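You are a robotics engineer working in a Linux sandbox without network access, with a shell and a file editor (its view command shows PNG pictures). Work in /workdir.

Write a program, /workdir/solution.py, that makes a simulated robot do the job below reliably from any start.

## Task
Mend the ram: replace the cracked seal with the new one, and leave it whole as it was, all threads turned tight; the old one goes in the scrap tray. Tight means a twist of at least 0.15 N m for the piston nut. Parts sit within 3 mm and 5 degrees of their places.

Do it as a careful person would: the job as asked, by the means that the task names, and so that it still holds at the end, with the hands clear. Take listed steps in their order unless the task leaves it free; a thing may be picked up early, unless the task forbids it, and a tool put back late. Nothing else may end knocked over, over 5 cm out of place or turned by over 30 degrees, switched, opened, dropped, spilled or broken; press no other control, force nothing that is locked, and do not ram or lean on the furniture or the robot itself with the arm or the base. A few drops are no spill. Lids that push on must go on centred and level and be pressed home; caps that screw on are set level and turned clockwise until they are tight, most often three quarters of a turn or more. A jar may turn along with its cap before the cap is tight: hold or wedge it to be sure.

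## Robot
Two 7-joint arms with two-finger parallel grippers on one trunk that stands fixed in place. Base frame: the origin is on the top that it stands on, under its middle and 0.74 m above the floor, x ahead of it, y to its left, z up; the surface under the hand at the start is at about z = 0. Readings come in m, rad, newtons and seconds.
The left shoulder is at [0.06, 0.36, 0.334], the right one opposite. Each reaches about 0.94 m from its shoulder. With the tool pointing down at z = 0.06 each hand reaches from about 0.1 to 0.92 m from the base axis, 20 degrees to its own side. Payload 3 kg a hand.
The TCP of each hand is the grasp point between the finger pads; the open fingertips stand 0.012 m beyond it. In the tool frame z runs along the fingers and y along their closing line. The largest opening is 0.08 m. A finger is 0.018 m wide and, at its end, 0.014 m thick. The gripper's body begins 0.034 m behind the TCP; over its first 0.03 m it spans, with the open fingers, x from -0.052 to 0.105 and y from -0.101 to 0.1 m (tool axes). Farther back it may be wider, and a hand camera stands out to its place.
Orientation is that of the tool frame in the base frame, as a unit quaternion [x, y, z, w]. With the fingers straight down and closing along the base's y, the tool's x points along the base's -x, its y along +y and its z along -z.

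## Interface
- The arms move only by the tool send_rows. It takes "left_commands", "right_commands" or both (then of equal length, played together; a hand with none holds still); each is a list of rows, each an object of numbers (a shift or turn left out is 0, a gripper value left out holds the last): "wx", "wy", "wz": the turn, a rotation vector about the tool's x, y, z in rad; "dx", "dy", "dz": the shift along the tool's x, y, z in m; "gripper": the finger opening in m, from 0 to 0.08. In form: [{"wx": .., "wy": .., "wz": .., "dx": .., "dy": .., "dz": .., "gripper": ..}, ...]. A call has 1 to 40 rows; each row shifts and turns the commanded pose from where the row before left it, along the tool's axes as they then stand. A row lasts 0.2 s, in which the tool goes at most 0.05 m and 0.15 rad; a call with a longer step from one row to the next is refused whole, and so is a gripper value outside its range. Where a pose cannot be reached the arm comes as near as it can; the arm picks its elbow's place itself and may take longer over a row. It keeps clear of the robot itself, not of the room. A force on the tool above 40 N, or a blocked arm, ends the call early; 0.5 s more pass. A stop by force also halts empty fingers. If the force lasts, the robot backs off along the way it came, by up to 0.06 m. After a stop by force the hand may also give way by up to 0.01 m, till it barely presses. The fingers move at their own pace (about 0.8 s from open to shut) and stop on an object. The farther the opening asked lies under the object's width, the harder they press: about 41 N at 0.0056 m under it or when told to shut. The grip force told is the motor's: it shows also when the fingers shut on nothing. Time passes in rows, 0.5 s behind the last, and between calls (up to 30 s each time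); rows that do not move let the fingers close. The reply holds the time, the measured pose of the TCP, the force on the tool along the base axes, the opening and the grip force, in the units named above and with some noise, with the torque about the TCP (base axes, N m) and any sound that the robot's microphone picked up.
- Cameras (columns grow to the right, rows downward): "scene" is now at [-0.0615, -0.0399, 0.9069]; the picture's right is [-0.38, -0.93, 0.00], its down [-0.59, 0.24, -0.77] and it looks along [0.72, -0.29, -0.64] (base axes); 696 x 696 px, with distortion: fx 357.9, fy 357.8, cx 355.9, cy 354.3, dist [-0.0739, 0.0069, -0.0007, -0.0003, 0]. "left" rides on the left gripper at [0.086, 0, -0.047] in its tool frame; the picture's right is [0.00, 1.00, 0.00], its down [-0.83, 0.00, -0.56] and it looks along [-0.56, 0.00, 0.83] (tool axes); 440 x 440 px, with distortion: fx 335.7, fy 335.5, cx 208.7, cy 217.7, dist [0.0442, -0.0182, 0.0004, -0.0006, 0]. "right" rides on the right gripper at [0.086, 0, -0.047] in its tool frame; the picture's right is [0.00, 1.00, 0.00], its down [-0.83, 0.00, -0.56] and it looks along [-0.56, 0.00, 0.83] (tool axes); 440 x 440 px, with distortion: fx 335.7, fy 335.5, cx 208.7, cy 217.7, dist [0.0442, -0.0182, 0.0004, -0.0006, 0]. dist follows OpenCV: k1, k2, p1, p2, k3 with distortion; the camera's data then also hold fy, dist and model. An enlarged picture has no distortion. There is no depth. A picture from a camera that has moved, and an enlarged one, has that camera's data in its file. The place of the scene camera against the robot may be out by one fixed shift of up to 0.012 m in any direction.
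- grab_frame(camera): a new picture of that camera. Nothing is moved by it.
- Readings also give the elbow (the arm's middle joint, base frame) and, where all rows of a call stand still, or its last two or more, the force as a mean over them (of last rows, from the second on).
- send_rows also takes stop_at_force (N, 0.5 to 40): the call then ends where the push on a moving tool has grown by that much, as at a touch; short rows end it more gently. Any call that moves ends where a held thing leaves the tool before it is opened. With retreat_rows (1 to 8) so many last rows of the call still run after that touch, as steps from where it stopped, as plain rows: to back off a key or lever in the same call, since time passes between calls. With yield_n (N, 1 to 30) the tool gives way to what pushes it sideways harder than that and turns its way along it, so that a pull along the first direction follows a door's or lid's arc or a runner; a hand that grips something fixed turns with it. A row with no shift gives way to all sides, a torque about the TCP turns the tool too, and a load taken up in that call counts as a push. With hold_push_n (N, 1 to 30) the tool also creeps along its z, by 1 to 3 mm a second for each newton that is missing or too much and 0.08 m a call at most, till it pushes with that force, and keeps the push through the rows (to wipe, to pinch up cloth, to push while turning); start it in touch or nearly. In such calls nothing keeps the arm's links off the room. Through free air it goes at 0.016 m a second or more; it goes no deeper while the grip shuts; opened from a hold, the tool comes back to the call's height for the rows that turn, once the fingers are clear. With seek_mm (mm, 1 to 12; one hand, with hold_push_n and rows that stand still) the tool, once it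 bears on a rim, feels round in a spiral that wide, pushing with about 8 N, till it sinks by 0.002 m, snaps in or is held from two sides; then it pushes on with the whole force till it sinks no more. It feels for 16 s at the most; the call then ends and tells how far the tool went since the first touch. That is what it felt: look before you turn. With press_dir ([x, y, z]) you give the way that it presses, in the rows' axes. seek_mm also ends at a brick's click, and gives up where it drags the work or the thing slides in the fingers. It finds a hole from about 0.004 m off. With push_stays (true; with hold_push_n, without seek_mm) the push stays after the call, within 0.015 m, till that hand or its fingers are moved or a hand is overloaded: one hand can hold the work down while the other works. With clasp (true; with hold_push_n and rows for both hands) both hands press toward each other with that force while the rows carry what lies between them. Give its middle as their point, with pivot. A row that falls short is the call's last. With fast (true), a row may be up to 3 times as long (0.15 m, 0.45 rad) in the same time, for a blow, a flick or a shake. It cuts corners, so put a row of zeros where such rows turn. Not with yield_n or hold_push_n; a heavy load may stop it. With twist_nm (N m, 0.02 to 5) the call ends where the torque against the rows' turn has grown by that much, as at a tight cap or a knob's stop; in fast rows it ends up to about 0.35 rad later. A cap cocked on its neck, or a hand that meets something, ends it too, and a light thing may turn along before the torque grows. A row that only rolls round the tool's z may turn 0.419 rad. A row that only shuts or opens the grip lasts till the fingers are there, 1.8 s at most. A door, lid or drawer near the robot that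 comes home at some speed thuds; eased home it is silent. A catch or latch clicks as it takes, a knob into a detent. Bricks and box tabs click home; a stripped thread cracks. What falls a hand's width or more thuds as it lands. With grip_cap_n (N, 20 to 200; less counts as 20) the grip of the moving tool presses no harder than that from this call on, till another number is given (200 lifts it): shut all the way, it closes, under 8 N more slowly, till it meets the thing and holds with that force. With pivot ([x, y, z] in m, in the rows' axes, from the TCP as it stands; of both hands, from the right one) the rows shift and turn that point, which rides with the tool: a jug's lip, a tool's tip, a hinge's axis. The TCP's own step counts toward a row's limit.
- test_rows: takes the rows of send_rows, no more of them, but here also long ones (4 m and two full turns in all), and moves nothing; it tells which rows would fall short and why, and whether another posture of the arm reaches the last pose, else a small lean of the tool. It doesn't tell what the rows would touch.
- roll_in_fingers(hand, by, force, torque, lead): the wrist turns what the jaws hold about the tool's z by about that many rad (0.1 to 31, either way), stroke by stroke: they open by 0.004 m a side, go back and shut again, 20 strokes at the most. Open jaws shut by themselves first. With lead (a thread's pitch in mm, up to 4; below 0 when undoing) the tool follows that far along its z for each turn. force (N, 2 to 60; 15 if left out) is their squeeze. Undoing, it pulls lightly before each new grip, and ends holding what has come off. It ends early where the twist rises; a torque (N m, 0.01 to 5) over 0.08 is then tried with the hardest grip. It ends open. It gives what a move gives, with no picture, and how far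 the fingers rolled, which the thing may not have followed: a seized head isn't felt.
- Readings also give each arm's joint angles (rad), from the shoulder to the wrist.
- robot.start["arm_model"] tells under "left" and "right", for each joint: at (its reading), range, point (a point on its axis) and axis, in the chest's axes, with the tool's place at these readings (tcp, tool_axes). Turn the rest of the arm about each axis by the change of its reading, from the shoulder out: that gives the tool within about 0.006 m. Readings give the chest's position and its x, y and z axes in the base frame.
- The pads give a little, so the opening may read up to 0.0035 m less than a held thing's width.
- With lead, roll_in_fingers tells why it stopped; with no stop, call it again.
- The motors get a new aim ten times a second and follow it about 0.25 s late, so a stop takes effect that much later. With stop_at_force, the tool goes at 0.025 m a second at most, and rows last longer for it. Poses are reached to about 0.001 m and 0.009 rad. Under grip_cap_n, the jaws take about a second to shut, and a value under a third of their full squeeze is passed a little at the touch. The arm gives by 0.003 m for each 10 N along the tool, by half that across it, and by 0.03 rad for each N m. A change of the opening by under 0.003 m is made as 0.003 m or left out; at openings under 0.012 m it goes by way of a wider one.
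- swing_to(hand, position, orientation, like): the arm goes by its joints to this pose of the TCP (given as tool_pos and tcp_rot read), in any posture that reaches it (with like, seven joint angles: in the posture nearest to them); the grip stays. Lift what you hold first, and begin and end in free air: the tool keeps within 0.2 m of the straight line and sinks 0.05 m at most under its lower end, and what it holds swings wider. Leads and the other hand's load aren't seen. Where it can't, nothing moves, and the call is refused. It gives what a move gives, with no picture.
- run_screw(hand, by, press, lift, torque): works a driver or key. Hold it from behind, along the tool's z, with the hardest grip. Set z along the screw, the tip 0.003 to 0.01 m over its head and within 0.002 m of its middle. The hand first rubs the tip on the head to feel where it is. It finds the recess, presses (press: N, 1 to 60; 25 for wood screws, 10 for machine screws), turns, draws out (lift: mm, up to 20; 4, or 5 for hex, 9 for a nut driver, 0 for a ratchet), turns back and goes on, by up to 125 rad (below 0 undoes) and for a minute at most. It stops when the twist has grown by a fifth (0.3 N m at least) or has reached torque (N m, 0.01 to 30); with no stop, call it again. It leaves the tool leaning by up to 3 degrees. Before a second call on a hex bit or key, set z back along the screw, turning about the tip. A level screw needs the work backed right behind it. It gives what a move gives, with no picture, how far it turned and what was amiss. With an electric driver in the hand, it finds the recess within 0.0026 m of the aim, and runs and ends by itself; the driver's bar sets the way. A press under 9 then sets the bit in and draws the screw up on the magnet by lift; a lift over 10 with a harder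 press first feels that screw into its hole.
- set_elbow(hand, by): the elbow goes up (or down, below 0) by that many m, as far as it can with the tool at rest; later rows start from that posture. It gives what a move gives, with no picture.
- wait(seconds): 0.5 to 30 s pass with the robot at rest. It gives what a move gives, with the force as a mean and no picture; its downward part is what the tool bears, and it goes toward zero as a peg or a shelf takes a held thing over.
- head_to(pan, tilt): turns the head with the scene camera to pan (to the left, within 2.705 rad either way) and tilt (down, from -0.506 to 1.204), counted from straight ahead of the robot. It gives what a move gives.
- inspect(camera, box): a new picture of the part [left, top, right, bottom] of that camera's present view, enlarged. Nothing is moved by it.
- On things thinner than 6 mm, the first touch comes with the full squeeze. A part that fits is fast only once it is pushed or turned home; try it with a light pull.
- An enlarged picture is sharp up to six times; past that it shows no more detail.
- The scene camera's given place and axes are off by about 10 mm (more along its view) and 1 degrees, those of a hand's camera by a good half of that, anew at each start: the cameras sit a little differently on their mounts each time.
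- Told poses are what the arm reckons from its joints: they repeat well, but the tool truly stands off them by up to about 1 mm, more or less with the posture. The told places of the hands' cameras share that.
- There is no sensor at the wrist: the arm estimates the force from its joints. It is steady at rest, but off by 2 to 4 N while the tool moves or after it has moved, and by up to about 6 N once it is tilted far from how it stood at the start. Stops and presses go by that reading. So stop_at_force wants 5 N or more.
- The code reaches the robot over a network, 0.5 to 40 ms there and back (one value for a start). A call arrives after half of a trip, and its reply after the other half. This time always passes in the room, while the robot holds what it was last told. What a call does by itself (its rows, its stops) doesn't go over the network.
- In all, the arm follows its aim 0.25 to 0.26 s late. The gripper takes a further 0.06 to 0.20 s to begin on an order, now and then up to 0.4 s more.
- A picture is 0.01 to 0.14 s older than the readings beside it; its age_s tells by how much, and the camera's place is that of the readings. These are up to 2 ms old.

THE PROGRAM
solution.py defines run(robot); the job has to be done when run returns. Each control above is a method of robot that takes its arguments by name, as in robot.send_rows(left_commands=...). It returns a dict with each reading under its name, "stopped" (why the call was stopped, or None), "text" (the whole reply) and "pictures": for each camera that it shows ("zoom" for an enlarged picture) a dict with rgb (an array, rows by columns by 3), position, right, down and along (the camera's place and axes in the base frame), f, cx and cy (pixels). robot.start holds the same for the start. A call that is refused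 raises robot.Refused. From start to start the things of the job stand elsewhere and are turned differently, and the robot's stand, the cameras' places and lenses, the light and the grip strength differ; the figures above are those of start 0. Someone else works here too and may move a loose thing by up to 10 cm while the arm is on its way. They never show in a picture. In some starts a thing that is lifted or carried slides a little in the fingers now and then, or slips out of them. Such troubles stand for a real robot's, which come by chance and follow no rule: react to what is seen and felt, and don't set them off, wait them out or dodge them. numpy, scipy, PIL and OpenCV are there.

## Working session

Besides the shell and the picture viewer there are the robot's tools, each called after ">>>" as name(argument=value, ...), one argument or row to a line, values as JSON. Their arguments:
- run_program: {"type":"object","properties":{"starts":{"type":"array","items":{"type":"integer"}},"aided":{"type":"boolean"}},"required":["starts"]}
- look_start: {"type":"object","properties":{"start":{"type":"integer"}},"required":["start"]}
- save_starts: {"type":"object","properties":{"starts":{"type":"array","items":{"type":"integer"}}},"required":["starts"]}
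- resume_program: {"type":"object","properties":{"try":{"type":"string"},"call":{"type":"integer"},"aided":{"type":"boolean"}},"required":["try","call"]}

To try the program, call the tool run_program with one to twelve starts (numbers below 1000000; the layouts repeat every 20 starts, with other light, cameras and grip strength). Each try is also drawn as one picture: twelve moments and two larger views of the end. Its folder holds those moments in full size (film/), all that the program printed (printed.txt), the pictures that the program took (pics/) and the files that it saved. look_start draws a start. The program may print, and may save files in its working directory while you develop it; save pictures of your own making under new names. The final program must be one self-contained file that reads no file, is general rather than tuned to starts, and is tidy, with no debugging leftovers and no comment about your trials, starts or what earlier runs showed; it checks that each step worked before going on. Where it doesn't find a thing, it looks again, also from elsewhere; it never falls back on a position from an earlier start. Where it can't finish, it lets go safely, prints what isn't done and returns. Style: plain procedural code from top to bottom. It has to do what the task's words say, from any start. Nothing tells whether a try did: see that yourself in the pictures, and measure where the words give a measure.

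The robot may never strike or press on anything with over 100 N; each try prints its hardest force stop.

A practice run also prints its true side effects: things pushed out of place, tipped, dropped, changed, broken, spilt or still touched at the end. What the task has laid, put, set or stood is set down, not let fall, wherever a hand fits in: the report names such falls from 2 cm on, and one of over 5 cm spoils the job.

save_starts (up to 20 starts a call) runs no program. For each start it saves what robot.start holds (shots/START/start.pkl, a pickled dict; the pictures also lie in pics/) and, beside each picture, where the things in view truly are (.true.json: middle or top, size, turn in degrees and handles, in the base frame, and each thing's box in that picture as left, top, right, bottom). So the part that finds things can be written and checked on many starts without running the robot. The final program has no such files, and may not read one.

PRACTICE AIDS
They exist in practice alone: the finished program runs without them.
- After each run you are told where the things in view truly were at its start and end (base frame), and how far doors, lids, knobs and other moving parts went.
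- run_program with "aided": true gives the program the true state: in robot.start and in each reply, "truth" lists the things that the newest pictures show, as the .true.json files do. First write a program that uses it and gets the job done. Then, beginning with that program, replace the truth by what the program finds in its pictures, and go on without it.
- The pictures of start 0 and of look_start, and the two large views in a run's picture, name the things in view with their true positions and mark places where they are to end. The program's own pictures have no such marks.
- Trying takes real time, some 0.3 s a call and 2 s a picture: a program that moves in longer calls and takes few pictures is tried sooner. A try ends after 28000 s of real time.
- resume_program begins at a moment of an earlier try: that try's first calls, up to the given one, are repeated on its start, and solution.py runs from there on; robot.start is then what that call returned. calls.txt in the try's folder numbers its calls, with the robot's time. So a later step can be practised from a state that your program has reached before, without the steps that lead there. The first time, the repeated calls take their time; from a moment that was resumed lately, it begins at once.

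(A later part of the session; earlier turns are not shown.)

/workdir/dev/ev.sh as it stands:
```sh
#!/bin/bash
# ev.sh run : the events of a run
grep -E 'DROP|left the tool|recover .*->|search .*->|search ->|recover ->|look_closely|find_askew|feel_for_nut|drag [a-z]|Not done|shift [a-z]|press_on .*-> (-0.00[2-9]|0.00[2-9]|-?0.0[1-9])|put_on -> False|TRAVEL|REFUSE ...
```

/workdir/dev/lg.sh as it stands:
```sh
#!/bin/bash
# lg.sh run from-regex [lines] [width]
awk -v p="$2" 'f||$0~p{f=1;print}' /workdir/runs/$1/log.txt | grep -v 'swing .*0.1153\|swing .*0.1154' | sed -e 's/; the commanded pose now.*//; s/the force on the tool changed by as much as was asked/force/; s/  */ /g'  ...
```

```bash
cd /workdir && cp -r dev/src dev/src_030 && dev/ev.sh 030_start10 | head -50; echo ------; dev/ev.sh 030_start11 | head -60
```

```text
[109.3] look_closely new seal [0.246 0.003 0.015] -> (0.879 ([0.246 0.004 0.014] tilt21)) TRUE [0.246, 0.005, 0.014] y107.0 t21
[109.3] shift new seal (left 0.837) @78
[150.7] DROP new seal at [0.186 -0.047 0.072] TRUE [0.181, -0.058, 0.005] y129.0 t0
[175.5] look_closely new seal [0.185 -0.057 0.007 ] -> (0.917 ([0.182 -0.058 0.005] tilt0)) TRUE [0.181, -0.058, 0.005] y129.0 t0
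[175.5] recover -> None TRUE [0.181, -0.058, 0.005] y129.0 t0
[423.2] #166 NATURAL
[438.6] press_on left thick washer 15 -> -0.004 TRUE [0.217, -0.182, 0.003] y-19.0 t0
[462.8] look_closely thick washer [0.217 -0.181 0.007 ] -> (0.923 ([0.217 -0.183 0.002] tilt0)) TRUE [0.217, -0.182, 0.003] y-19.0 t0
[462.8] recover -> None TRUE [0.217, -0.182, 0.003] y-19.0 t0
[462.8] shift thick washer @193
[625.9] DROP over rod guide ring [-0.005 -0.002 0. ] TRUE [0.291, -0.2, 0.102] y-90.0 t0
[635.9] find_askew guide ring -> None TRUE [0.291, -0.2, 0.102] y-90.0 t0
[655.6] recover -> None TRUE [0.29, -0.2, 0.102] y-89.0 t0
[709.3] DROP over rod backing ring [-0.009 -0.003 0. ] TRUE [0.283, -0.203, 0.105] y-86.0 t28
[719.1] find_askew backing ring -> ([0.284 -0.203 0.106] tilt27) TRUE [0.283, -0.203, 0.105] y-86.0 t28
[719.1] recover -> None TRUE [0.283, -0.203, 0.105] y-86.0 t28
[719.1] shift backing ring @377
[869.0] DROP over tray
[892.5] look_closely cracked seal [0.384 -0.557 0.007 ] -> (0.933 ([0.391 -0.557 0.009] tilt0)) TRUE [0.391, -0.557, 0.009] y137.0 t0
[892.5] recover -> None TRUE [0.391, -0.557, 0.009] y137.0 t0
[1046.9] DROP guide ring at [0.229 0.124 0.181] TRUE [0.217, 0.144, 0.004] y-178.0 t180
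[1046.9] put_on -> False TRUE [0.217, 0.144, 0.004] y-178.0 t180 
[1058.8] find_askew guide ring -> None TRUE [0.217, 0.144, 0.004] y-178.0 t180
[1077.9] press_on left guide ring 15 -> -0.004 TRUE [0.217, 0.144, 0.004] y-178.0 t180
[1098.3] look_closely guide ring [0.216 0.141 0.007 ] -> (0.949 ([0.217 0.144 0.004] tilt0)) TRUE [0.217, 0.144, 0.004] y-178.0 t180
[1098.3] recover -> None TRUE [0.217, 0.144, 0.004] y-178.0 t180
[1133.6] DROP over rod guide ring [0.002 -0.006 0. ] TRUE [0.292, -0.206, 0.108] y-118.0 t164
[1135.9] put_on -> False TRUE [0.292, -0.206, 0.108] y-118.0 t164
[1150.3] find_askew guide ring -> ([0.291 -0.206 0.106 ] tilt12) TRUE [0.292, -0.206, 0.108] y-118.0 t164
[1150.3] recover -> None TRUE [0.292, -0.206, 0.108] y-118.0 t164
[1150.3] shift guide ring (left 0.837) @664
[1248.2] DROP piston plate at [0.153 0.097 0.152] TRUE [0.155, 0.095, 0.005] y-165.0 t0
[1248.2] put_on -> False TRUE [0.155, 0.095, 0.005] y-165.0 t0
[1268.2] press_on left piston plate 15 -> -0.005 TRUE [0.155, 0.095, 0.005] y-165.0 t0
[1290.2] look_closely piston plate [0.151 0.091 0.007] -> (0.933 ([0.155 0.094 0.005 ] tilt0)) TRUE [0.155, 0.095, 0.005] y-165.0 t0
[1290.2] recover -> None TRUE [0.155, 0.095, 0.005] y-165.0 t0
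[1363.8] DROP buffer ring at [0.276 0.077 0.165 ] TRUE [0.32, 0.047, 0.005] y-173.0 t180
[1363.8] put_on -> False TRUE [0.32, 0.047, 0.005] y-173.0 t180 
[1382.9] press_on left buffer ring 15 -> -0.005 TRUE [0.32, 0.047, 0.005] y-173.0 t180
[1404.6] look_closely buffer ring [0.316 0.044 0.007 ] -> (0.950 ([0.320 0.045 0.004] tilt0)) TRUE [0.32, 0.047, 0.005] y-173.0 t180
[1404.6] recover -> None TRUE [0.32, 0.047, 0.005] y-173.0 t180
[1476.2] DROP over rod cushion sleeve [-0.001 0.001 0. ] TRUE [0.29, -0.2, 0.136] y-128.0 t0
[1478.3] put_on -> False TRUE [0.29, -0.2, 0.136] y-128.0 t0
[1493.1] recover -> None TRUE [0.29, -0.2, 0.136] y-129.0 t0
[1547.5] #943 NATURAL
[1547.5] put_on -> False TRUE [0.373, -0.342, 0.011] y-119.0 t103 
[1565.0] feel_for_nut <left c0.2 az60 l0 [0.290 -0.201 0.165]> ([0.290 -0.201 0. ] tilt0) -> False
[1585.8] look_closely piston nut [0.370 -0.339 0.007 ] -> (0.836 ([0.373 -0.343 0.011] tilt103)) TRUE [0.373, -0.342, 0.011] y-119.0 t103
[1585.8] recover -> None TRUE [0.373, -0.342, 0.011] y-119.0 t103
[1585.8] shift piston nut (left 0.000) @977
------
[118.0] look_closely new seal [0.132 -0.006 0.014] -> (0.912 ([0.132 -0.006 0.016] tilt26)) TRUE [0.131, -0.006, 0.015] y128.0 t25
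[118.0] shift new seal (left 0.837) @72
[367.9] DROP over rod piston nut [-0.001 0.002 0. ] TRUE [0.077, 0.14, 0.007] y41.0 t0
[385.1] feel_for_nut <left c0.1 az45 l0 [0.277 -0.148 0.165]> ([0.277 -0.148 0. ] tilt0) -> False
[406.0] look_closely piston nut [0.074 0.137 0.007 ] -> (0.857 ([0.077 0.140 0.007 ] tilt0)) TRUE [0.077, 0.14, 0.007] y41.0 t0
[406.0] recover -> None TRUE [0.077, 0.14, 0.007] y41.0 t0
[463.2] DROP over rod cushion sleeve [0.002 -0.000 0. ] TRUE [0.276, -0.149, 0.136] y-41.0 t0
[478.2] recover -> None TRUE [0.276, -0.149, 0.136] y-41.0 t0
[687.7] #354 NATURAL
[710.2] find_askew cracked seal -> None TRUE [0.275, -0.149, 0.109] y-46.0 t1
[730.5] press_on left cracked seal 15 -> 0.016 TRUE [0.276, -0.149, 0.104] y-47.0 t10
[730.5] recover -> None TRUE [0.276, -0.149, 0.104] y-47.0 t10
[856.3] look_closely cracked seal [0.411 -0.234 0.007 ] -> (0.935 ([0.403 -0.223 0.005 ] tilt0)) TRUE [0.403, -0.223, 0.005] y176.0 t0
[856.3] recover -> None TRUE [0.403, -0.223, 0.005] y176.0 t0
[856.3] pick -> None TRUE [0.403, -0.223, 0.005] y176.0 t0
[898.9] look_closely cracked seal [0.411 -0.234 0.007 ] -> (0.945 ([0.403 -0.223 0.005 ] tilt0)) TRUE [0.403, -0.223, 0.005] y176.0 t0
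[898.9] recover -> None TRUE [0.403, -0.223, 0.005] y176.0 t0
[898.9] pick -> None TRUE [0.403, -0.223, 0.005] y176.0 t0
[943.6] look_closely cracked seal [0.411 -0.234 0.007 ] -> (0.940 ([0.403 -0.223 0.005 ] tilt0)) TRUE [0.403, -0.223, 0.005] y176.0 t0
[943.6] recover -> None TRUE [0.403, -0.223, 0.005] y176.0 t0
[943.6] pick -> None TRUE [0.403, -0.223, 0.005] y176.0 t0
[943.6] shift cracked seal (right 0.279) @519
[970.4] DROP cracked seal at [0.500 -0.199 0.067] TRUE [0.516, -0.203, 0.005] y-159.0 t0
[991.6] look_closely cracked seal [0.517 -0.203 0.007 ] -> (0.912 ([0.517 -0.203 0.005 ] tilt0)) TRUE [0.516, -0.203, 0.005] y-159.0 t0
[991.6] recover -> None TRUE [0.516, -0.203, 0.005] y-159.0 t0
[1094.9] DROP over rod backing ring [0.000 -0.006 0. ] TRUE [0.275, -0.149, 0.104] y-67.0 t14
[1097.2] put_on -> False TRUE [0.275, -0.149, 0.104] y-67.0 t14
[1106.5] find_askew backing ring -> ([0.276 -0.149 0.105] tilt15) TRUE [0.275, -0.149, 0.104] y-67.0 t14
[1106.5] recover -> None TRUE [0.275, -0.149, 0.104] y-67.0 t14
[1106.5] shift backing ring (left 0.837) @639
[1140.4] #654 NATURAL
[1154.4] find_askew backing ring -> None TRUE [0.471, 0.168, 0.003] y104.0 t180
[1174.3] press_on left backing ring 15 -> -0.004 TRUE [0.471, 0.168, 0.003] y104.0 t180
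[1194.2] look_closely backing ring [0.817 -0.11 0.007] -> (0.139 ([0.798 -0.140 0.025] tilt90)) TRUE [0.471, 0.168, 0.003] y104.0 t180
[1204.2] look_closely backing ring [0.465 -0.286 0.007] -> (0.000 None) TRUE [0.471, 0.168, 0.003] y104.0 t180
[1223.5] look_closely backing ring [0.200 -0.321 0.007 ] -> (0.247 ([0.131 -0.341 0.003 ] tilt0)) TRUE [0.471, 0.168, 0.003] y104.0 t180
[1236.5] look_closely backing ring [0.324 -0.163 0.007 ] -> (0.571 ([0.300 -0.172 0.024] tilt75)) TRUE [0.471, 0.168, 0.003] y104.0 t180
[1260.3] look_closely backing ring [0.462 0.197 0. ] -> (0.913 ([0.471 0.167 0.003 ] tilt0)) TRUE [0.471, 0.168, 0.003] y104.0 t180
[1260.3] recover -> None TRUE [0.471, 0.168, 0.003] y104.0 t180
[1260.3] shift backing ring (left 0.837) @726
[1260.3] drag backing ring @726
[1306.3] look_closely backing ring [0.465 -0.286 0.007] -> (0.000 None) TRUE [0.472, 0.168, 0.003] y104.0 t180
[1318.1] look_closely backing ring [0.85 -0.231 0.007] -> (0.000 None) TRUE [0.472, 0.168, 0.003] y104.0 t180
[1339.5] look_closely backing ring [0.2 -0.32 0.007] -> (0.187 ([0.139 -0.341 0.003 ] tilt0)) TRUE [0.472, 0.168, 0.003] y104.0 t180
[1352.2] look_closely backing ring [0.323 -0.163 0.007 ] -> (0.529 ([0.299 -0.173 0.024] tilt75)) TRUE [0.472, 0.168, 0.003] y104.0 t180
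[1375.1] look_closely backing ring [0.487 0.204 0. ] -> (0.897 ([0.476 0.176 0.003 ] tilt0)) TRUE [0.472, 0.168, 0.003] y104.0 t180
[1375.1] recover -> None TRUE [0.472, 0.168, 0.003] y104.0 t180
[1375.1] shift backing ring (left 0.837) @786
[1409.5] shift backing ring (left 0.837) @808
[1505.6] DROP over rod guide ring [0.004 0.008 0. ] TRUE [0.276, -0.148, 0.102] y49.0 t0
[1507.8] put_on -> False TRUE [0.276, -0.148, 0.102] y49.0 t0
[1520.6] find_askew guide ring -> None TRUE [0.276, -0.148, 0.102] y49.0 t0
[1541.3] recover -> None TRUE [0.276, -0.148, 0.102] y49.0 t0
[1565.1] DROP over rod piston plate [0.002 -0.002 0. ] TRUE [0.569, -0.26, 0.005] y-113.0 t180
[1567.3] put_on -> False TRUE [0.569, -0.26, 0.005] y-113.0 t180
[1584.3] press_on left piston plate 15 -> -0.004 TRUE [0.569, -0.26, 0.005] y-113.0 t180
[1609.5] look_closely piston plate [0.2 -0.319 0.007] -> (0.243 ([0.133 -0.331 0.005 ] tilt0)) TRUE [0.569, -0.26, 0.005] y-113.0 t180
[1630.2] look_closely piston plate [0.492 -0.280 0.007 ] -> (0.346 ([0.540 -0.268 0.025] tilt76)) TRUE [0.569, -0.26, 0.005] y-113.0 t180
[1643.5] look_closely piston plate [0.563 -0.264 0.007 ] -> (0.950 ([0.57 -0.260 0.005 ] tilt0)) TRUE [0.569, -0.26, 0.005] y-113.0 t180
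[1643.5] recover -> None TRUE [0.569, -0.26, 0.005] y-113.0 t180
```

View /workdir/runs/030_start10/film.png

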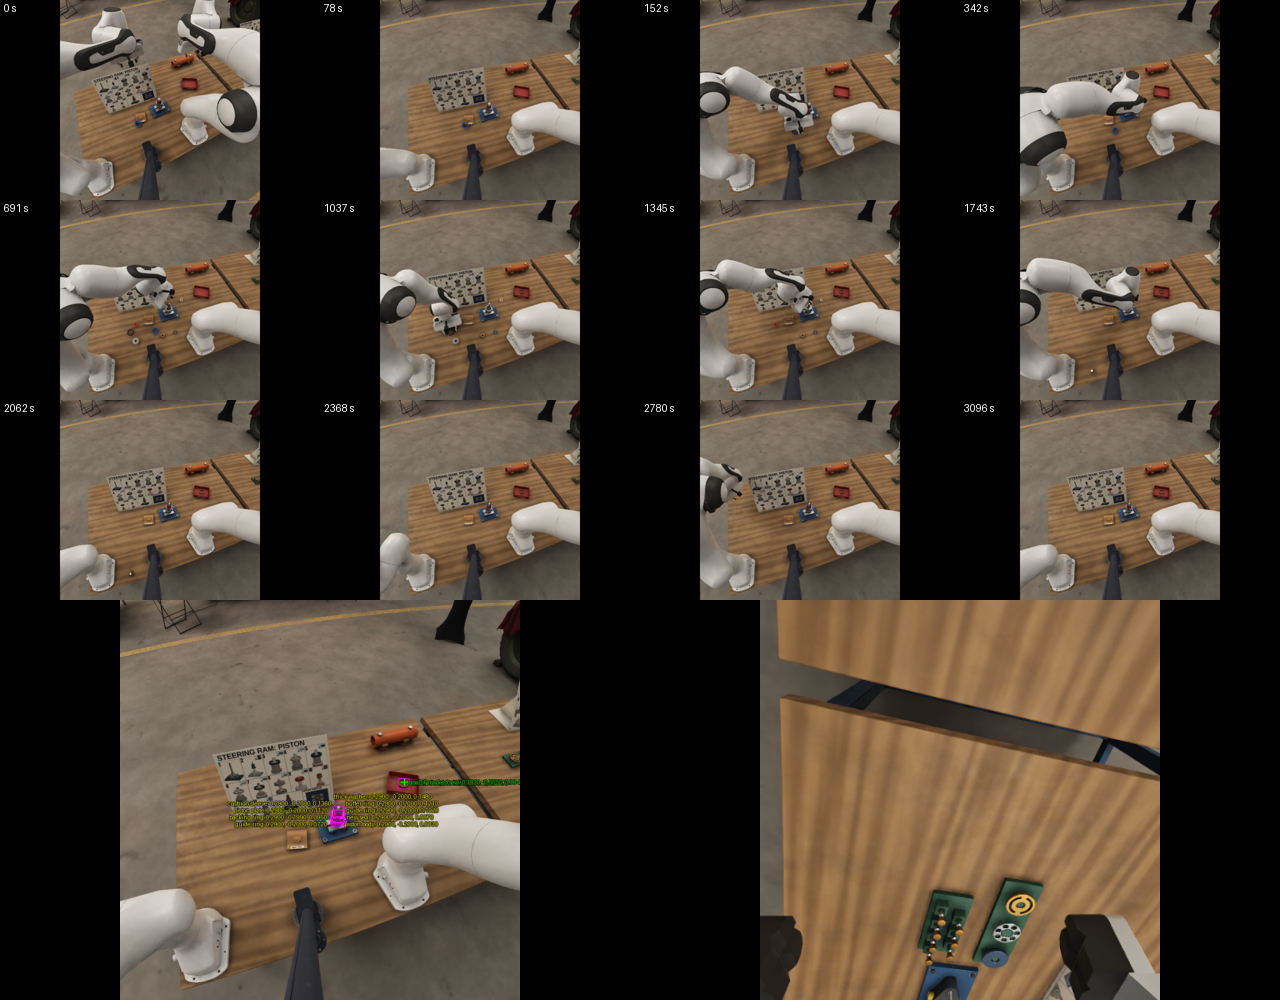

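```bash
cd /workdir && dev/lg.sh 030_start10 '1585.8. *shift piston nut' 70 210
```

```text
[1585.8] shift piston nut (left 0.0000) @977
[1608.5] swing right ([ 0.3743 -0.3439 0.071 ] tilt156) -> True p[ 0.3736 -0.344 0.0715] op0.0385 F[0.1, 0.8, -1.1] 5s
[1608.5] first_reached (<right c4.7 az-20 l24 [ 0.3743 -0.3439 0.021 ]> <right c5.7 az-20 l18 [ 0.3741 -0.3438 0.0206]> ..570) -> <right c4.7 az-20 l24 [ 0.3743 -0.3439 0.021 ]> 15s
[1608.5] pick piston nut <right c4.7 az-20 l24 [ 0.3743 -0.3439 0.021 ]> @987
[1616.5] close_on right piston nut ([ 0.3743 -0.3431 0.0113] tilt103) -> True TRUE [0.373, -0.343, 0.011] y-118.0 t102 p[ 0.3748 -0.3433 0.0206] op0.0234 F[-0.1, 1.4, -0.9] 4s
[1618.0] pick -> right TRUE [0.374, -0.343, 0.062] y-118.0 t103 7s
[1618.0] park right (left 0.0000) @996
[1630.1] first_reached (<right c3.9 az120 l50 [ 0.4044 -0.3326 0.0152]> <right c3.9 az150 l50 [ 0.3076 -0.3544 0.0152]> ..81) -> <right c3.9 az120 l50 [ 0.4044 -0.3326 0.0152]> 12s
[1635.6] bear_down right 0.0140 5 -> 0.0001 TRUE [0.399, -0.325, 0.012] y59.0 t28 p[ 0.4041 -0.3326 0.0153] op0.0234 F[3.5, 1.1, -1.2] 3s
[1638.1] find_flat (#121) piston nut [ 0.3997 -0.325 0.007 ] -> (0.7963 ([ 0.4007 -0.3294 0.007 ] tilt0)) TRUE [0.4, -0.328, 0.007] y62.0 t0 
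[1638.1] set_down <right c3.9 az120 l50 [ 0.4044 -0.3326 0.0152]> 0.0000 -> True 8s
[1638.1] park -> True p[ 0.4042 -0.3323 0.0656] op0.0333 F[2.7, 0.6, -5.3] 21s
[1638.1] shift -> None TRUE [0.4, -0.328, 0.007] y62.0 t0 45s
[1643.5] swing right ([ 0.1152 -0.8477 0.4065] tilt174) -> True p[ 0.1139 -0.8484 0.4066] op0.0333 F[1.7, 1.5, -2.5] 4s
[1651.8] swing left ([ 0.4007 -0.3294 0.065 ] tilt180) -> True p[ 0.4004 -0.3297 0.0646] op0.0333 F[-0.2, 0.2, 1.4] 4s
[1651.8] first_reached (<left c0.8 az-149 l0 [ 0.4007 -0.3294 0.015 ]> <left c1.3 az31 l0 [ 0.4007 -0.3294 0.015 ]> ..4) -> <left c0.8 az-149 l0 [ 0.4007 -0.3294 0.015 ]> 9s
[1651.8] pick piston nut <left c0.8 az-149 l0 [ 0.4007 -0.3294 0.015 ]> @1015
[1651.8] find_flat (#122) piston nut [ 0.4007 -0.3294 0.007 ] -> (0.7239 ([ 0.4015 -0.3279 0.007 ] tilt0)) TRUE [0.4, -0.328, 0.007] y62.0 t0 
[1659.7] close_on left piston nut ([ 0.4015 -0.3279 0.007 ] tilt0) -> True TRUE [0.4, -0.328, 0.007] y59.0 t0 p[ 0.4017 -0.3276 0.0153] op0.0185 F[-0.8, 1.1, 1.1] 5s
[1661.2] pick -> left TRUE [0.4, -0.329, 0.056] y59.0 t0 8s
[1661.2] put_on piston nut @1024
[1664.2] first_reached (<left c0.5 az-180 l0 [ 0.2909 -0.2014 0.1764]> <left c0.7 az120 l0 [ 0.2908 -0.2017 0.1764]> ..6) -> <left c0.5 az-180 l0 [ 0.2909 -0.2014 0.1764]> 4s
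[1667.7] DROP over rod piston nut [ 0.0013 -0.0002 0. ] TRUE [0.29, -0.2, 0.168] y30.0 t0
[1669.8] put_on -> False TRUE [0.29, -0.2, 0.168] y30.0 t0 8s
[1669.8] recover piston nut [ 0.2917 -0.2019 0.2021] @1032
[1678.1] first_reached (<left c0.3 az60 l0 [ 0.2907 -0.2014 0.1655]> <left c0.2 az120 l0 [ 0.2907 -0.2014 0.1655]> ..6) -> <left c0.3 az60 l0 [ 0.2907 -0.2014 0.1655]> 4s
[1679.2] find_nut #123 ([ 0.2904 -0.2016 0. ] tilt0) -> ([ 0.2897 -0.2024 0.1677] tilt0) 
[1679.2] recover -> None TRUE [0.29, -0.2, 0.168] y30.0 t0 6s
[1679.2] strip piston nut @1040
[1680.9] first_reached (<left c0.0 az60 l0 [ 0.2907 -0.2014 0.1655]> <left c0.2 az120 l0 [ 0.2907 -0.2014 0.1655]> ..6) -> <left c0.0 az60 l0 [ 0.2907 -0.2014 0.1655]> 
[1682.0] find_nut #124 ([ 0.2902 -0.2016 0. ] tilt0) -> ([ 0.2895 -0.2025 0.1679] tilt0) 
[1687.4] close_on left piston nut ([ 0.2902 -0.2016 0.1679] tilt0) -> True TRUE [0.29, -0.2, 0.168] y30.0 t0 p[ 0.2894 -0.2014 0.176 ] op0.0185 F[-2.7, 1.3, 0.7] 3s
[1687.4] grip_nut -> (<left c0.0 az60 l0 [ 0.2902 -0.2016 0.1655]> 0.0104) 6s
[1696.6] #1051 roll_in_fingers: fingers rolled: -2.793 | strokes: 2 | stopped: it has come off its thread and is still held p[ 0.2898 -0.1999 0.1809] q7 1.78 op0.0185 TRUE [0.289, -0.2, 0.173] y130.0 t1
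[1701.3] park left None @1054
[1705.9] swing left ([ 0.1748 -0.1 0.0651] tilt180) -> True TRUE [0.175, -0.1, 0.057] y-90.0 t0 p[ 0.1744 -0.0997 0.0654] op0.0185 F[0.5, -1.4, 2.9] 7s
[1705.9] first_reached (<left c1.9 az0 l0 [ 0.1748 -0.1 0.0151]> <left c2.0 az30 l0 [ 0.1498 -0.1751 0.0151]> ..185) -> <left c1.9 az0 l0 [ 0.1748 -0.1 0.0151]> 7s
[1711.4] bear_down left 0.0135 5 -> 0.0002 TRUE [0.176, -0.1, 0.007] y-90.0 t0 p[ 0.1751 -0.1001 0.0153] op0.0185 F[1.1, -0.9, 2.6] 5s
[1713.7] find_flat (#125) piston nut [ 0.1753 -0.1001 0.007 ] -> (0.8358 ([ 0.175 -0.1012 0.007 ] tilt0)) TRUE [0.176, -0.1, 0.007] y-90.0 t0 
[1713.7] set_down <left c1.9 az0 l0 [ 0.1748 -0.1 0.0151]> 0.0000 -> True 10s
[1713.7] park -> True p[ 0.1742 -0.1002 0.0649] op0.0286 F[0.3, -0.8, 2.8] 18s
[1713.7] strip -> None TRUE [0.176, -0.1, 0.007] y-90.0 t0 42s
[1716.4] first_reached (<left c0.4 az-0 l0 [ 0.175 -0.1012 0.015 ]> <left c0.7 az120 l0 [ 0.175 -0.1012 0.015 ]> ..5) -> <left c0.4 az-0 l0 [ 0.175 -0.1012 0.015 ]> 
[1716.4] pick piston nut <left c0.4 az-0 l0 [ 0.175 -0.1012 0.015 ]> @1069
[1716.4] find_flat (#126) piston nut [ 0.175 -0.1012 0.007 ] -> (0.8284 ([ 0.1748 -0.101 0.007 ] tilt0)) TRUE [0.176, -0.1, 0.007] y-90.0 t0 
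[1724.4] close_on left piston nut ([ 0.1748 -0.101 0.007 ] tilt0) -> True TRUE [0.176, -0.1, 0.007] y-90.0 t0 p[ 0.1747 -0.1001 0.0149] op0.0185 F[-0.8, -0.7, 1.0] 6s
[1726.0] pick -> left TRUE [0.176, -0.101, 0.057] y-90.0 t0 9s
[1726.0] put_on piston nut @1078
[1729.7] #1080 send_rows: heard: thud
[1730.8] DROP piston nut at [ 0.2617 -0.1764 0.21 ] TRUE [-0.036, 0.161, 0.011] y-77.0 t103
[1730.8] TRAVEL FAILED left [ 0.2906 -0.2015 0.1959] [ 1.1815 0.3375 0.0002 1.9847 -0.0059 0.8204 -0.9101] at [ 0.2894 -0.2012 0.2103] [ 0.527 0.401 0.703 1.97 -0.346 0.887 -0.682]
[1730.8] first_reached (<left c0.3 az60 l0 [ 0.2906 -0.2015 0.176 ]> <left c0.3 az-0 l0 [ 0.2905 -0.2014 0.176 ]> ..6) -> None 8s
[1730.8] put_on -> False TRUE [-0.036, 0.161, 0.011] y-77.0 t103 8s
[1730.8] recover piston nut [ 0.2894 -0.2012 0.2103] @1081
[1735.9] first_reached (<left c0.1 az60 l0 [ 0.2907 -0.2014 0.1655]> <left c0.1 az120 l0 [ 0.2907 -0.2014 0.1655]> ..6) -> <left c0.1 az60 l0 [ 0.2907 -0.2014 0.1655]> 
[1737.0] find_nut #127 ([ 0.2903 -0.2015 0. ] tilt0) -> None 
[1741.9] close_on left piston nut ([ 0.2903 -0.2015 0.1681] tilt0) -> False TRUE [-0.036, 0.161, 0.011] y-77.0 t103 p[ 0.2906 -0.2013 0.1761] op0.0442 F[0.0, -0.1, 2.4] 
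[1743.4] feel_for_nut <left c0.1 az60 l0 [ 0.2903 -0.2015 0.1655]> ([ 0.2903 -0.2015 0. ] tilt0) -> False 5s
[1743.4] search piston nut [ 0.2894 -0.2012 0.2103] @1094
[1769.7] find_flat (#129 #130) piston nut [ 0.2373 -0.0462 0.007 ] -> (0.3246 ([ 0.2421 -0.0439 0.007 ] tilt0)) TRUE [-0.036, 0.161, 0.011] y-77.0 t103 
[1769.7] find_flat (#129 #130) piston nut [ 0.2373 -0.0462 0.007 ] -> (0.2831 ([ 0.2401 -0.0414 0.007 ] tilt180)) TRUE [-0.036, 0.161, 0.011] y-77.0 t103 
[1769.7] find_lying (#129 #130) piston nut [ 0.1837 -0.0597 0.007 ] -> (0.3246 ([ 0.2421 -0.0439 0.007 ] tilt0)) TRUE [-0.036, 0.161, 0.011] y-77.0 t103 
[1769.7] look_closely piston nut [ 0.1837 -0.0597 0.007 ] -> (0.3246 ([ 0.2421 -0.0439 0.007 ] tilt0)) TRUE [-0.036, 0.161, 0.011] y-77.0 t103 15s
[1783.8] swing right ([ 0.421 -0.7163 0.1668] tilt132) -> True p[ 0.4209 -0.7165 0.1666] op0.0801 F[2.7, 2.7, -3.2] 
[1789.1] find_lying (#131 #132) piston nut [ 0.421 -0.6435 0.007 ] -> (0.0000 None) TRUE [-0.036, 0.161, 0.011] y-77.0 t103 
[1789.1] look_closely piston nut [ 0.421 -0.6435 0.007 ] -> (0.0000 None) TRUE [-0.036, 0.161, 0.011] y-77.0 t103 17s
[1793.1] swing right ([ 0.1152 -0.8477 0.4065] tilt174) -> True p[ 0.1143 -0.8475 0.406 ] op0.0801 F[1.1, 2.3, -1.2] 
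[1805.4] swing left ([-0.1132 0.1558 0.1668] tilt132) -> True p[-0.1139 0.1561 0.1662] op0.0442 F[-1.2, 1.2, 0.6] 10s
[1809.3] find_flat (#133 #134) piston nut [-0.0304 0.1617 0.007 ] -> (0.5323 ([-0.0342 0.1597 0.007 ] tilt0)) TRUE [-0.036, 0.161, 0.011] y-77.0 t103 
[1809.3] find_flat (#133 #134) piston nut [-0.0304 0.1617 0.007 ] -> (0.4960 ([-0.0367 0.1588 0.007 ] tilt180)) TRUE [-0.036, 0.161, 0.011] y-77.0 t103 
```

```bash
cd /workdir && grep -n -i '40 N\|overload\|force on the tool' runs/030_start11/log.txt | grep -v 'changed by as much' | cut -c1-300; dev/lg.sh 030_start11 '7[6-9][0-9].[0-9]. *fetch|scrap_old_seal' 40 200
```

```text
146:[ 688.6]    #355 send_rows: stopped in row 3 (left hand): the force on the tool passed its limit at 48 N (the readings are from after the stop); the commanded pose is now the measured one
153:[ 726.8]    #379 send_rows: stopped in row 7 (left hand): the force on the tool passed its limit at 42 N (the readings are from after the stop); the commanded pose is now the measured one
[ 811.5] scrap_old_seal @436
[ 811.5] tray_grip -> (right 0.2793) 
[ 820.3] swing left ([0.1152 0.8476 0.4066] tilt174) -> True p[0.1159 0.8474 0.4058] op0.0594 F[-1.5, -0.1, -0.7] 6s
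[ 828.2] first_reached (<right c0.9 az-75 l16 [ 0.4036 -0.223 0.0165]> <right c1.2 az-60 l16 [ 0.4035 -0.223 0.0165]> ..15) -> <right c0.9 az-75 l16 [ 0.4036 -0.223 0.0165]> 11s
[ 828.2] pick cracked seal <right c0.9 az-75 l16 [ 0.4036 -0.223 0.0165]> @445
[ 828.2] find_flat (#55) cracked seal [ 0.4037 -0.2234 0.005 ] -> (0.8947 ([ 0.4037 -0.2228 0.0049] tilt0)) TRUE [0.403, -0.223, 0.005] y176.0 t0 
[ 830.8] #448 send_rows: stopped in row 3 (right hand): the arm was blocked (forearm on something outside); the commanded pose is now the measured one
[ 830.8] close_on right cracked seal ([ 0.4037 -0.2228 0.0049] tilt0) -> False TRUE [0.403, -0.223, 0.005] y176.0 t0 p[ 0.4033 -0.2221 0.026 ] op0.065 F[-1.0, -0.5, -1.8] 
[ 832.1] recover cracked seal [ 0.4037 -0.2228 0.0049] @449
[ 834.9] search cracked seal [ 0.4037 -0.2228 0.0049] @451
[ 839.2] swing right ([ 0.1152 -0.8478 0.4066] tilt174) -> True p[ 0.1135 -0.8478 0.4063] op0.08 F[0.8, -1.1, 0.3] 
[ 856.3] find_flat (#57 #58) cracked seal [ 0.4038 -0.2232 0.005 ] -> (0.9352 ([ 0.4038 -0.2231 0.005 ] tilt0)) TRUE [0.403, -0.223, 0.005] y176.0 t0 
[ 856.3] find_lying (#57 #58) cracked seal [ 0.4119 -0.234 0.007 ] -> (0.9352 ([ 0.4038 -0.2231 0.005 ] tilt0)) TRUE [0.403, -0.223, 0.005] y176.0 t0 5s
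[ 856.3] look_closely cracked seal [ 0.4119 -0.234 0.007 ] -> (0.9352 ([ 0.4038 -0.2231 0.005 ] tilt0)) TRUE [0.403, -0.223, 0.005] y176.0 t0 17s
[ 856.3] search -> None TRUE [0.403, -0.223, 0.005] y176.0 t0 22s
[ 856.3] recover -> None TRUE [0.403, -0.223, 0.005] y176.0 t0 23s
[ 856.3] pick -> None TRUE [0.403, -0.223, 0.005] y176.0 t0 27s
[ 863.6] swing left ([0.1152 0.8476 0.4066] tilt174) -> True p[0.1141 0.8475 0.4056] op0.08 F[-0.6, -1.1, -0.4] 5s
[ 870.9] first_reached (<right c0.9 az-75 l16 [ 0.4037 -0.2227 0.0165]> <right c1.2 az-60 l16 [ 0.4036 -0.2228 0.0165]> ..15) -> <right c0.9 az-75 l16 [ 0.4037 -0.2227 0.0165]> 10s
[ 870.9] pick cracked seal <right c0.9 az-75 l16 [ 0.4037 -0.2227 0.0165]> @472
[ 870.9] find_flat (#59) cracked seal [ 0.4038 -0.2231 0.005 ] -> (0.8421 ([ 0.4039 -0.2227 0.0049] tilt0)) TRUE [0.403, -0.223, 0.005] y176.0 t0 
[ 873.5] #475 send_rows: stopped in row 3 (right hand): the arm was blocked (forearm on something outside); the commanded pose is now the measured one
[ 873.5] close_on right cracked seal ([ 0.4039 -0.2227 0.0049] tilt0) -> False TRUE [0.403, -0.223, 0.005] y176.0 t0 p[ 0.4039 -0.2226 0.0274] op0.065 F[-1.1, -0.4, 1.0] 
[ 874.8] recover cracked seal [ 0.4039 -0.2227 0.0049] @476
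[ 876.4] search cracked seal [ 0.4039 -0.2227 0.0049] @478
[ 881.7] swing right ([ 0.1152 -0.8478 0.4066] tilt174) -> True p[ 0.1144 -0.8461 0.4066] op0.08 F[-0.5, -1.0, -1.5] 3s
[ 898.9] find_flat (#61 #62) cracked seal [ 0.4038 -0.2231 0.005 ] -> (0.9456 ([ 0.4039 -0.223 0.005 ] tilt0)) TRUE [0.403, -0.223, 0.005] y176.0 t0 
[ 898.9] find_lying (#61 #62) cracked seal [ 0.4119 -0.234 0.007 ] -> (0.9456 ([ 0.4039 -0.223 0.005 ] tilt0)) TRUE [0.403, -0.223, 0.005] y176.0 t0 
[ 898.9] look_closely cracked seal [ 0.4119 -0.234 0.007 ] -> (0.9456 ([ 0.4039 -0.223 0.005 ] tilt0)) TRUE [0.403, -0.223, 0.005] y176.0 t0 15s
[ 898.9] search -> None TRUE [0.403, -0.223, 0.005] y176.0 t0 20s
[ 898.9] recover -> None TRUE [0.403, -0.223, 0.005] y176.0 t0 21s
[ 898.9] pick -> None TRUE [0.403, -0.223, 0.005] y176.0 t0 24s
[ 907.0] swing left ([0.1152 0.8476 0.4066] tilt174) -> True p[0.1155 0.847 0.4072] op0.08 F[-1.8, -1.5, -1.8] 5s
[ 915.1] first_reached (<right c0.9 az-75 l16 [ 0.4038 -0.2226 0.0165]> <right c1.2 az-60 l16 [ 0.4037 -0.2227 0.0165]> ..16) -> <right c0.9 az-75 l16 [ 0.4038 -0.2226 0.0165]> 10s
[ 915.1] pick cracked seal <right c0.9 az-75 l16 [ 0.4038 -0.2226 0.0165]> @499
[ 915.1] find_flat (#63) cracked seal [ 0.4039 -0.223 0.005 ] -> (0.8632 ([ 0.404 -0.2229 0.0049] tilt0)) TRUE [0.403, -0.223, 0.005] y176.0 t0 
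[ 917.7] #502 send_rows: stopped in row 3 (right hand): the arm was blocked (forearm on something outside); the commanded pose is now the measured one
[ 917.7] close_on right cracked seal ([ 0.404 -0.2229 0.0049] tilt0) -> False TRUE [0.403, -0.223, 0.005] y176.0 t0 p[ 0.4034 -0.2218 0.0265] op0.065 F[-0.6, -2.0, -0.5] 
[ 919.0] recover cracked seal [ 0.404 -0.2229 0.0049] @503
[ 921.4] search cracked seal [ 0.404 -0.2229 0.0049] @505
```

```bash
cd /workdir && cat dev/off.py && ls runs/030_start11 | head -5; ls runs/030_start11 | grep s05; grep -l 'arm was blocked' runs/0[23]*/log.txt | xargs -I{} sh -c 'echo {}; grep "arm was blocked" {} | cut -c1-150 | head -4'
```

```text
"""offline helpers: load the sources, build a world from the truth"""
import glob,json,pickle,time,sys
for f in sorted(glob.glob('/workdir/dev/src/*.py')): exec(compile(open(f).read(),f,'exec'))
STATE.update({'above':0.0,'kept free':[],'random':np.random.default_rng(0)})
np.set_printoptions(precision=3,suppress=True,linewidth=220)
def world(i):
    st=pickle.load(open(f'/workdir/shots/{i}/start.pkl','rb'))
    for h in OTHER: load_arm(h,st)
    d={}
    for c in ('scene','left','right'):
        for t in json.load(open(f'/workdir/shots/{i}/pics/000_{c}.true.json'))['things']: d[t['name']]=t
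    FIXED.clear(); LYING.clear(); STATE['on rod']=[NUT]+RINGS+[OLD_SEAL]
    P=lambda t:(np.array(t.get('centre',t.get('top')))*[1,1,0],turned(UP*np.radians(t['yaw'])))
    FIXED['ram']=P(d['piston nut']); FIXED['tray']=P(d['ram scrap']); c,R=P(d['leaflet']); FIXED['leaflet']=(c-R@[0,0.0965,0],R)
    if 'seal block' in d: FIXED['block']=P(d['seal block'])
    LYING[NEW_SEAL]=(np.array(d['new seal']['centre']),LEVEL)
    return d

def shot(f,mount=False):
    """loads a saved picture as a view"""
    D=pickle.load(open(f,'rb')); STATE['readings']=D['r']
    if mount:
        MOUNT.update(D['MOUNT']); WOOD.update(D['WOOD']); FIXED.clear(); FIXED.update(D['FIXED']); LYING.clear(); LYING.update(D['LYING']); ARMS.update(D['ARMS']); STATE.update(D['STATE'])
    v=view_of(D['cam'],D['pic']); v['rgb']=np.array(D['pic']['rgb']); v['truth']=D['truth']; v['file']=f; return v
def truth(i):
    d={}
    for f in sorted(glob.glob(f'/workdir/ds/{i}/s*.pkl')):
        for t in pickle.load(open(f,'rb'))['truth']: d[t['name']]=t
    return d
def TP(t,z=0): return np.array(t.get('centre',t.get('top')))*[1,1,z],turned(UP*np.radians(t['yaw']))
def draw(v,items,scale=2,box=None):
    im=cv2.resize(v['rgb'],None,fx=scale,fy=scale,interpolation=cv2.INTER_CUBIC)
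    for k,it in enumerate(items):
        pts=it[:,0] if it.ndim==3 else it
        for p in project(v,pts): cv2.circle(im,tuple(int(round(x*16)) for x in (p+0.5)*scale-0.5),16,[(0,255,0),(255,0,255),(0,255,255),(255,255,0),(255,0,0)][k%5],-1,cv2.LINE_AA,4)
    if box is not None:
        c=((project(v,box[0])+0.5)*scale).astype(int); h=int(box[1]*pixels_per_metre(v,box[0])*scale)
        im=cv2.copyMakeBorder(im,h,h,h,h,cv2.BORDER_CONSTANT); c=np.clip(c,0,len(im)-2*h); im=im[c[1]:c[1]+2*h,c[0]:c[0]+2*h]
    return im
def sheet(ims,cols,size,out='/workdir/v/a.png'):
    rows=(len(ims)+cols-1)//cols; M=np.zeros((rows*size,cols*size,3),np.uint8)
    for k,im in enumerate(ims): M[k//cols*size:(k//cols+1)*size,k%cols*size:(k%cols+1)*size]=cv2.resize(im,(size,size),interpolation=cv2.INTER_AREA if len(im)>size else cv2.INTER_CUBIC)
    cv2.imwrite(out,M[...,::-1])
def fresh():
    for c in ('scene','left','right'): MOUNT[c]=np.zeros(6)

def setup(i):
    world(i); LYING.clear(); M,F,W,P=pickle.load(open(f'/workdir/dev/cal{i}.pkl','rb')); MOUNT.update(M); FIXED.update(F); WOOD.update(W)
    v=shot(sorted(glob.glob(f'/workdir/ds/{i}/s*.pkl'))[0])
    for h in OTHER: ARMS[h]['ram']=P[h]
    spots=bench_spots(v,0.025); STATE['bare']=spots[colour_shares(v,'wood',grid_round(np.zeros(3),0.04,0.008),spots)>0.9]
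    LYING[NEW_SEAL]=pickle.load(open(f'/workdir/dev/seal{i}.pkl','rb')); STATE['hand']={}
    return v
def deg(w): return '%s %.1f az%.0f l%.0f'%(w['hand'][0],w['cost'],np.degrees(bearing(w['pose'][1][:,0])),np.degrees(np.arccos(-w['pose'][1][2,2])))
calls.txt
film
film.png
log.txt
pics
s050_views_of.pkl
s051_views_of.pkl
s052_aim_at_rod.pkl
s053_aim_at_rod.pkl
s054_set_down.pkl
s055_pick.pkl
s056_overview.pkl
s057_views_of.pkl
s058_views_of.pkl
s059_pick.pkl
runs/025_start15/log.txt
[ 799.4]    #406 send_rows: stopped in row 1 (right hand): the arm was blocked (forearm on something outside); the commanded pose is now the measured 
[ 831.1]    #430 send_rows: stopped in row 3 (right hand): the arm was blocked; the commanded pose is now the measured one
[ 832.0]    #431 send_rows: stopped in row 2 (right hand): the arm was blocked (forearm on something outside); the commanded pose is now the measured 
[ 864.1]    #456 send_rows: stopped in row 2 (right hand): the arm was blocked; the commanded pose is now the measured one
runs/027_start11/log.txt
[1933.6]    #1226 send_rows: stopped in row 4 (right hand): the arm was blocked; the commanded pose is now the measured one
[1969.5]    #1249 send_rows: stopped in row 4 (right hand): the arm was blocked; the commanded pose is now the measured one
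[2005.0]    #1272 send_rows: stopped in row 4 (right hand): the arm was blocked; the commanded pose is now the measured one
[2041.6]    #1295 send_rows: stopped in row 4 (right hand): the arm was blocked; the commanded pose is now the measured one
runs/027_start17/log.txt
[ 603.9]    #300 send_rows: stopped in row 2 (left hand): the arm was blocked (forearm on something outside); the commanded pose is now the measured o
runs/030_start11/log.txt
[ 830.8]    #448 send_rows: stopped in row 3 (right hand): the arm was blocked (forearm on something outside); the commanded pose is now the measured 
[ 873.5]    #475 send_rows: stopped in row 3 (right hand): the arm was blocked (forearm on something outside); the commanded pose is now the measured 
[ 917.7]    #502 send_rows: stopped in row 3 (right hand): the arm was blocked (forearm on something outside); the commanded pose is now the measured 
```

```bash
cd /workdir && dev/lg.sh 030_start10 '1809.3. *find_flat' 40 190 | grep -v 'swing\|find_flat'; sed -n 140,156p runs/030_start11/log.txt | cut -c1-220
```

```text
[1809.3] find_lying (#133 #134) piston nut [-0.0404 0.1558 0.007 ] -> (0.7632 ([-0.034 0.1612 0.022 ] tilt103)) TRUE [-0.036, 0.161, 0.011] y-77.0 t103 4s
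[1809.3] look_closely piston nut [-0.0404 0.1558 0.007 ] -> (0.7632 ([-0.034 0.1612 0.022 ] tilt103)) TRUE [-0.036, 0.161, 0.011] y-77.0 t103 21s
[1838.7] find_lying (#135 #136) piston nut [ 0.652 -0.693 0.007] -> (0.0000 None) TRUE [-0.036, 0.161, 0.011] y-77.0 t103 
[1838.7] look_closely piston nut [ 0.652 -0.693 0.007] -> (0.0000 None) TRUE [-0.036, 0.161, 0.011] y-77.0 t103 22s
[1858.5] find_lying (#137 #138) piston nut [ 0.3086 -0.2041 0.007 ] -> (0.6015 ([ 0.2832 -0.1699 0.0455] tilt175)) TRUE [-0.036, 0.161, 0.011] y-77.0 t103 
[1858.5] look_closely piston nut [ 0.3086 -0.2041 0.007 ] -> (0.6015 ([ 0.2832 -0.1699 0.0455] tilt175)) TRUE [-0.036, 0.161, 0.011] y-77.0 t103 19s
[1873.8] find_lying (#139 #140) piston nut [ 0.37 -0.238 0.007] -> (0.5971 ([ 0.342 -0.2683 0.0218] tilt103)) TRUE [-0.036, 0.161, 0.011] y-77.0 t103 4s
[1873.8] look_closely piston nut [ 0.37 -0.238 0.007] -> (0.5971 ([ 0.342 -0.2683 0.0218] tilt103)) TRUE [-0.036, 0.161, 0.011] y-77.0 t103 16s
[1873.8] search -> None TRUE [-0.036, 0.161, 0.011] y-77.0 t103 119s
[1873.8] recover -> None TRUE [-0.036, 0.161, 0.011] y-77.0 t103 128s
[1873.8] first_reached () -> None 
[1873.8] shift piston nut (left 0.0000) @1171
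[1881.5] TRAVEL FAILED left [-0.0368 0.1605 0.0817] [ 2.069 0.1115 0.2331 2.7968 -0.5191 1.0525 -0.1266] at [ 0.3657 -0.2395 0.1664] [1.04 0.585 0.026 1.663 0.188 0.946 1.216]
[1881.5] TRAVEL FAILED left [-0.035 0.1608 0.0819] [ 1.9743 -0.0797 0.1853 2.9676 -0.3815 0.7432 -0.2148] at [ 0.3657 -0.2395 0.1664] [1.04 0.585 0.026 1.663 0.188 0.946 1.216]
[1881.5] TRAVEL FAILED left [-0.0339 0.1613 0.0798] [ 2.3243 0.0985 -0.7083 2.8914 -2.2708 -0.2186 -2.1281] at [ 0.3657 -0.2395 0.1664] [1.04 0.585 0.026 1.663 0.188 0.946 1.216]
[1881.5] TRAVEL FAILED left [-0.0343 0.1613 0.0806] [ 1.8541 0.2411 0.543 2.7454 2.417 -0.4302 -0.15 ] at [ 0.3657 -0.2395 0.1664] [1.04 0.585 0.026 1.663 0.188 0.946 1.216]
[1881.5] TRAVEL FAILED left [-0.0346 0.1607 0.0816] [ 1.9704 -0.1165 0.1034 3.005 -0.175 0.6623 -3.2782] at [ 0.3657 -0.2395 0.1664] [1.04 0.585 0.026 1.663 0.188 0.946 1.216]
[1922.4] first_reached (<left c7.4 az14 l48 [-0.0368 0.1605 0.0317]> <left c7.7 az4 l48 [-0.0369 0.161 0.0317]> ..70) -> <left c14.6 az44 l18 [-0.0344 0.1609 0.0312]> 58s
[1922.4] pick piston nut <left c14.6 az44 l18 [-0.0344 0.1609 0.0312]> @1182
[1922.4] pick -> None TRUE [-0.036, 0.161, 0.011] y-77.0 t103 
[1922.4] shift -> None TRUE [-0.036, 0.161, 0.011] y-77.0 t103 60s
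[1922.4] first_reached () -> None 
[1922.4] shift piston nut (left 0.0000) @1183
[1930.2] first_reached (<left c6.7 az11 l48 [-0.0324 0.1628 0.0317]> <left c7.6 az11 l42 [-0.0317 0.1629 0.0319]> ..64) -> <left c6.7 az11 l48 [-0.0324 0.1628 0.0317]> 5s
[1930.2] pick piston nut <left c6.7 az11 l48 [-0.0324 0.1628 0.0317]> @1190
[ 641.4]  pull_off cracked seal (<right c0.2 az-165 l58 [ 0.2816 -0.1469  0.0985]> <right c0.3 az180 l58 [ 0.2818 -0.1483  0.0985]> ..57) @324
[ 649.4]    swing left ([0.1152 0.8476 0.4066] tilt174)  -> True  p[0.117  0.8471 0.4063] op0.0653 F[-1.4, -1.0, -0.6] 3s
[ 656.3]   first_reached (<right c1.3 az165 l70 [ 0.2843 -0.1504  0.0626]>) -> <right c1.3 az165 l70 [ 0.2843 -0.1504  0.0626]>   8s
[ 666.4]   swing left ([ 0.2716 -0.1473  0.1975] tilt122)  -> True  p[ 0.2711 -0.1473  0.1973] op0.0653 F[-2.2, 0.6, -0.6] 7s
[ 685.2]   close_on left cracked seal ([ 0.2766 -0.1486  0.087 ] tilt0) -> True TRUE [0.276, -0.149, 0.087] y-46.0 t0 p[ 0.2708 -0.1475  0.0984] op0.0496 F[-3.0, 0.1, -0.3] 41s
[ 687.7]    #354 send_rows: stopped in row 11 (left hand): the held thing left the tool; the commanded pose is now the measured one
[ 688.6]    #355 send_rows: stopped in row 3 (left hand): the force on the tool passed its limit at 48 N (the readings are from after the stop); the commanded pose is now the measured one
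[ 695.5]   swing right ([ 0.1152 -0.8478  0.4066] tilt174)  -> True  p[ 0.1133 -0.848   0.406 ] op0.0699 F[0.4, -2.1, -0.2] 4s
[ 695.5]  pull_off -> left TRUE [0.275, -0.149, 0.109] y-46.0 t1  91s
[ 695.5]  tray_grip -> (right 0.2793)   
[ 695.5]  recover cracked seal [ 0.2708 -0.1469  0.1312] @360
[ 710.2]   find_askew cracked seal -> None TRUE [0.275, -0.149, 0.109] y-46.0 t1  10s
[ 714.5]   first_reached (<left c0.1 az180 l48 [ 0.2797 -0.1487  0.0992]> <left c0.1 az-165 l48 [ 0.2796 -0.1479  0.0992]> ..19) -> <left c0.1 az180 l48 [ 0.2797 -0.1487  0.0992]>   
[ 726.8]    #379 send_rows: stopped in row 7 (left hand): the force on the tool passed its limit at 42 N (the readings are from after the stop); the commanded pose is now the measured one
[ 728.6]    #380 send_rows: stopped in row 6 (left hand): the force on the tool changed by as much as was asked; the commanded pose now lies on the row's line, as far along as the tool got
[ 728.6]    bear_down left 0.0913 15 -> 0.0166  p[ 0.2822 -0.15    0.1233] op0.0412 F[-0.2, 1.3, 2.5] 13s
[ 730.5]   press_on left cracked seal 15 -> 0.0166 TRUE [0.276, -0.149, 0.104] y-47.0 t10 p[ 0.2794 -0.1482  0.2055] op0.0409 F[-1.5, -0.2, -0.1] 15s
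```

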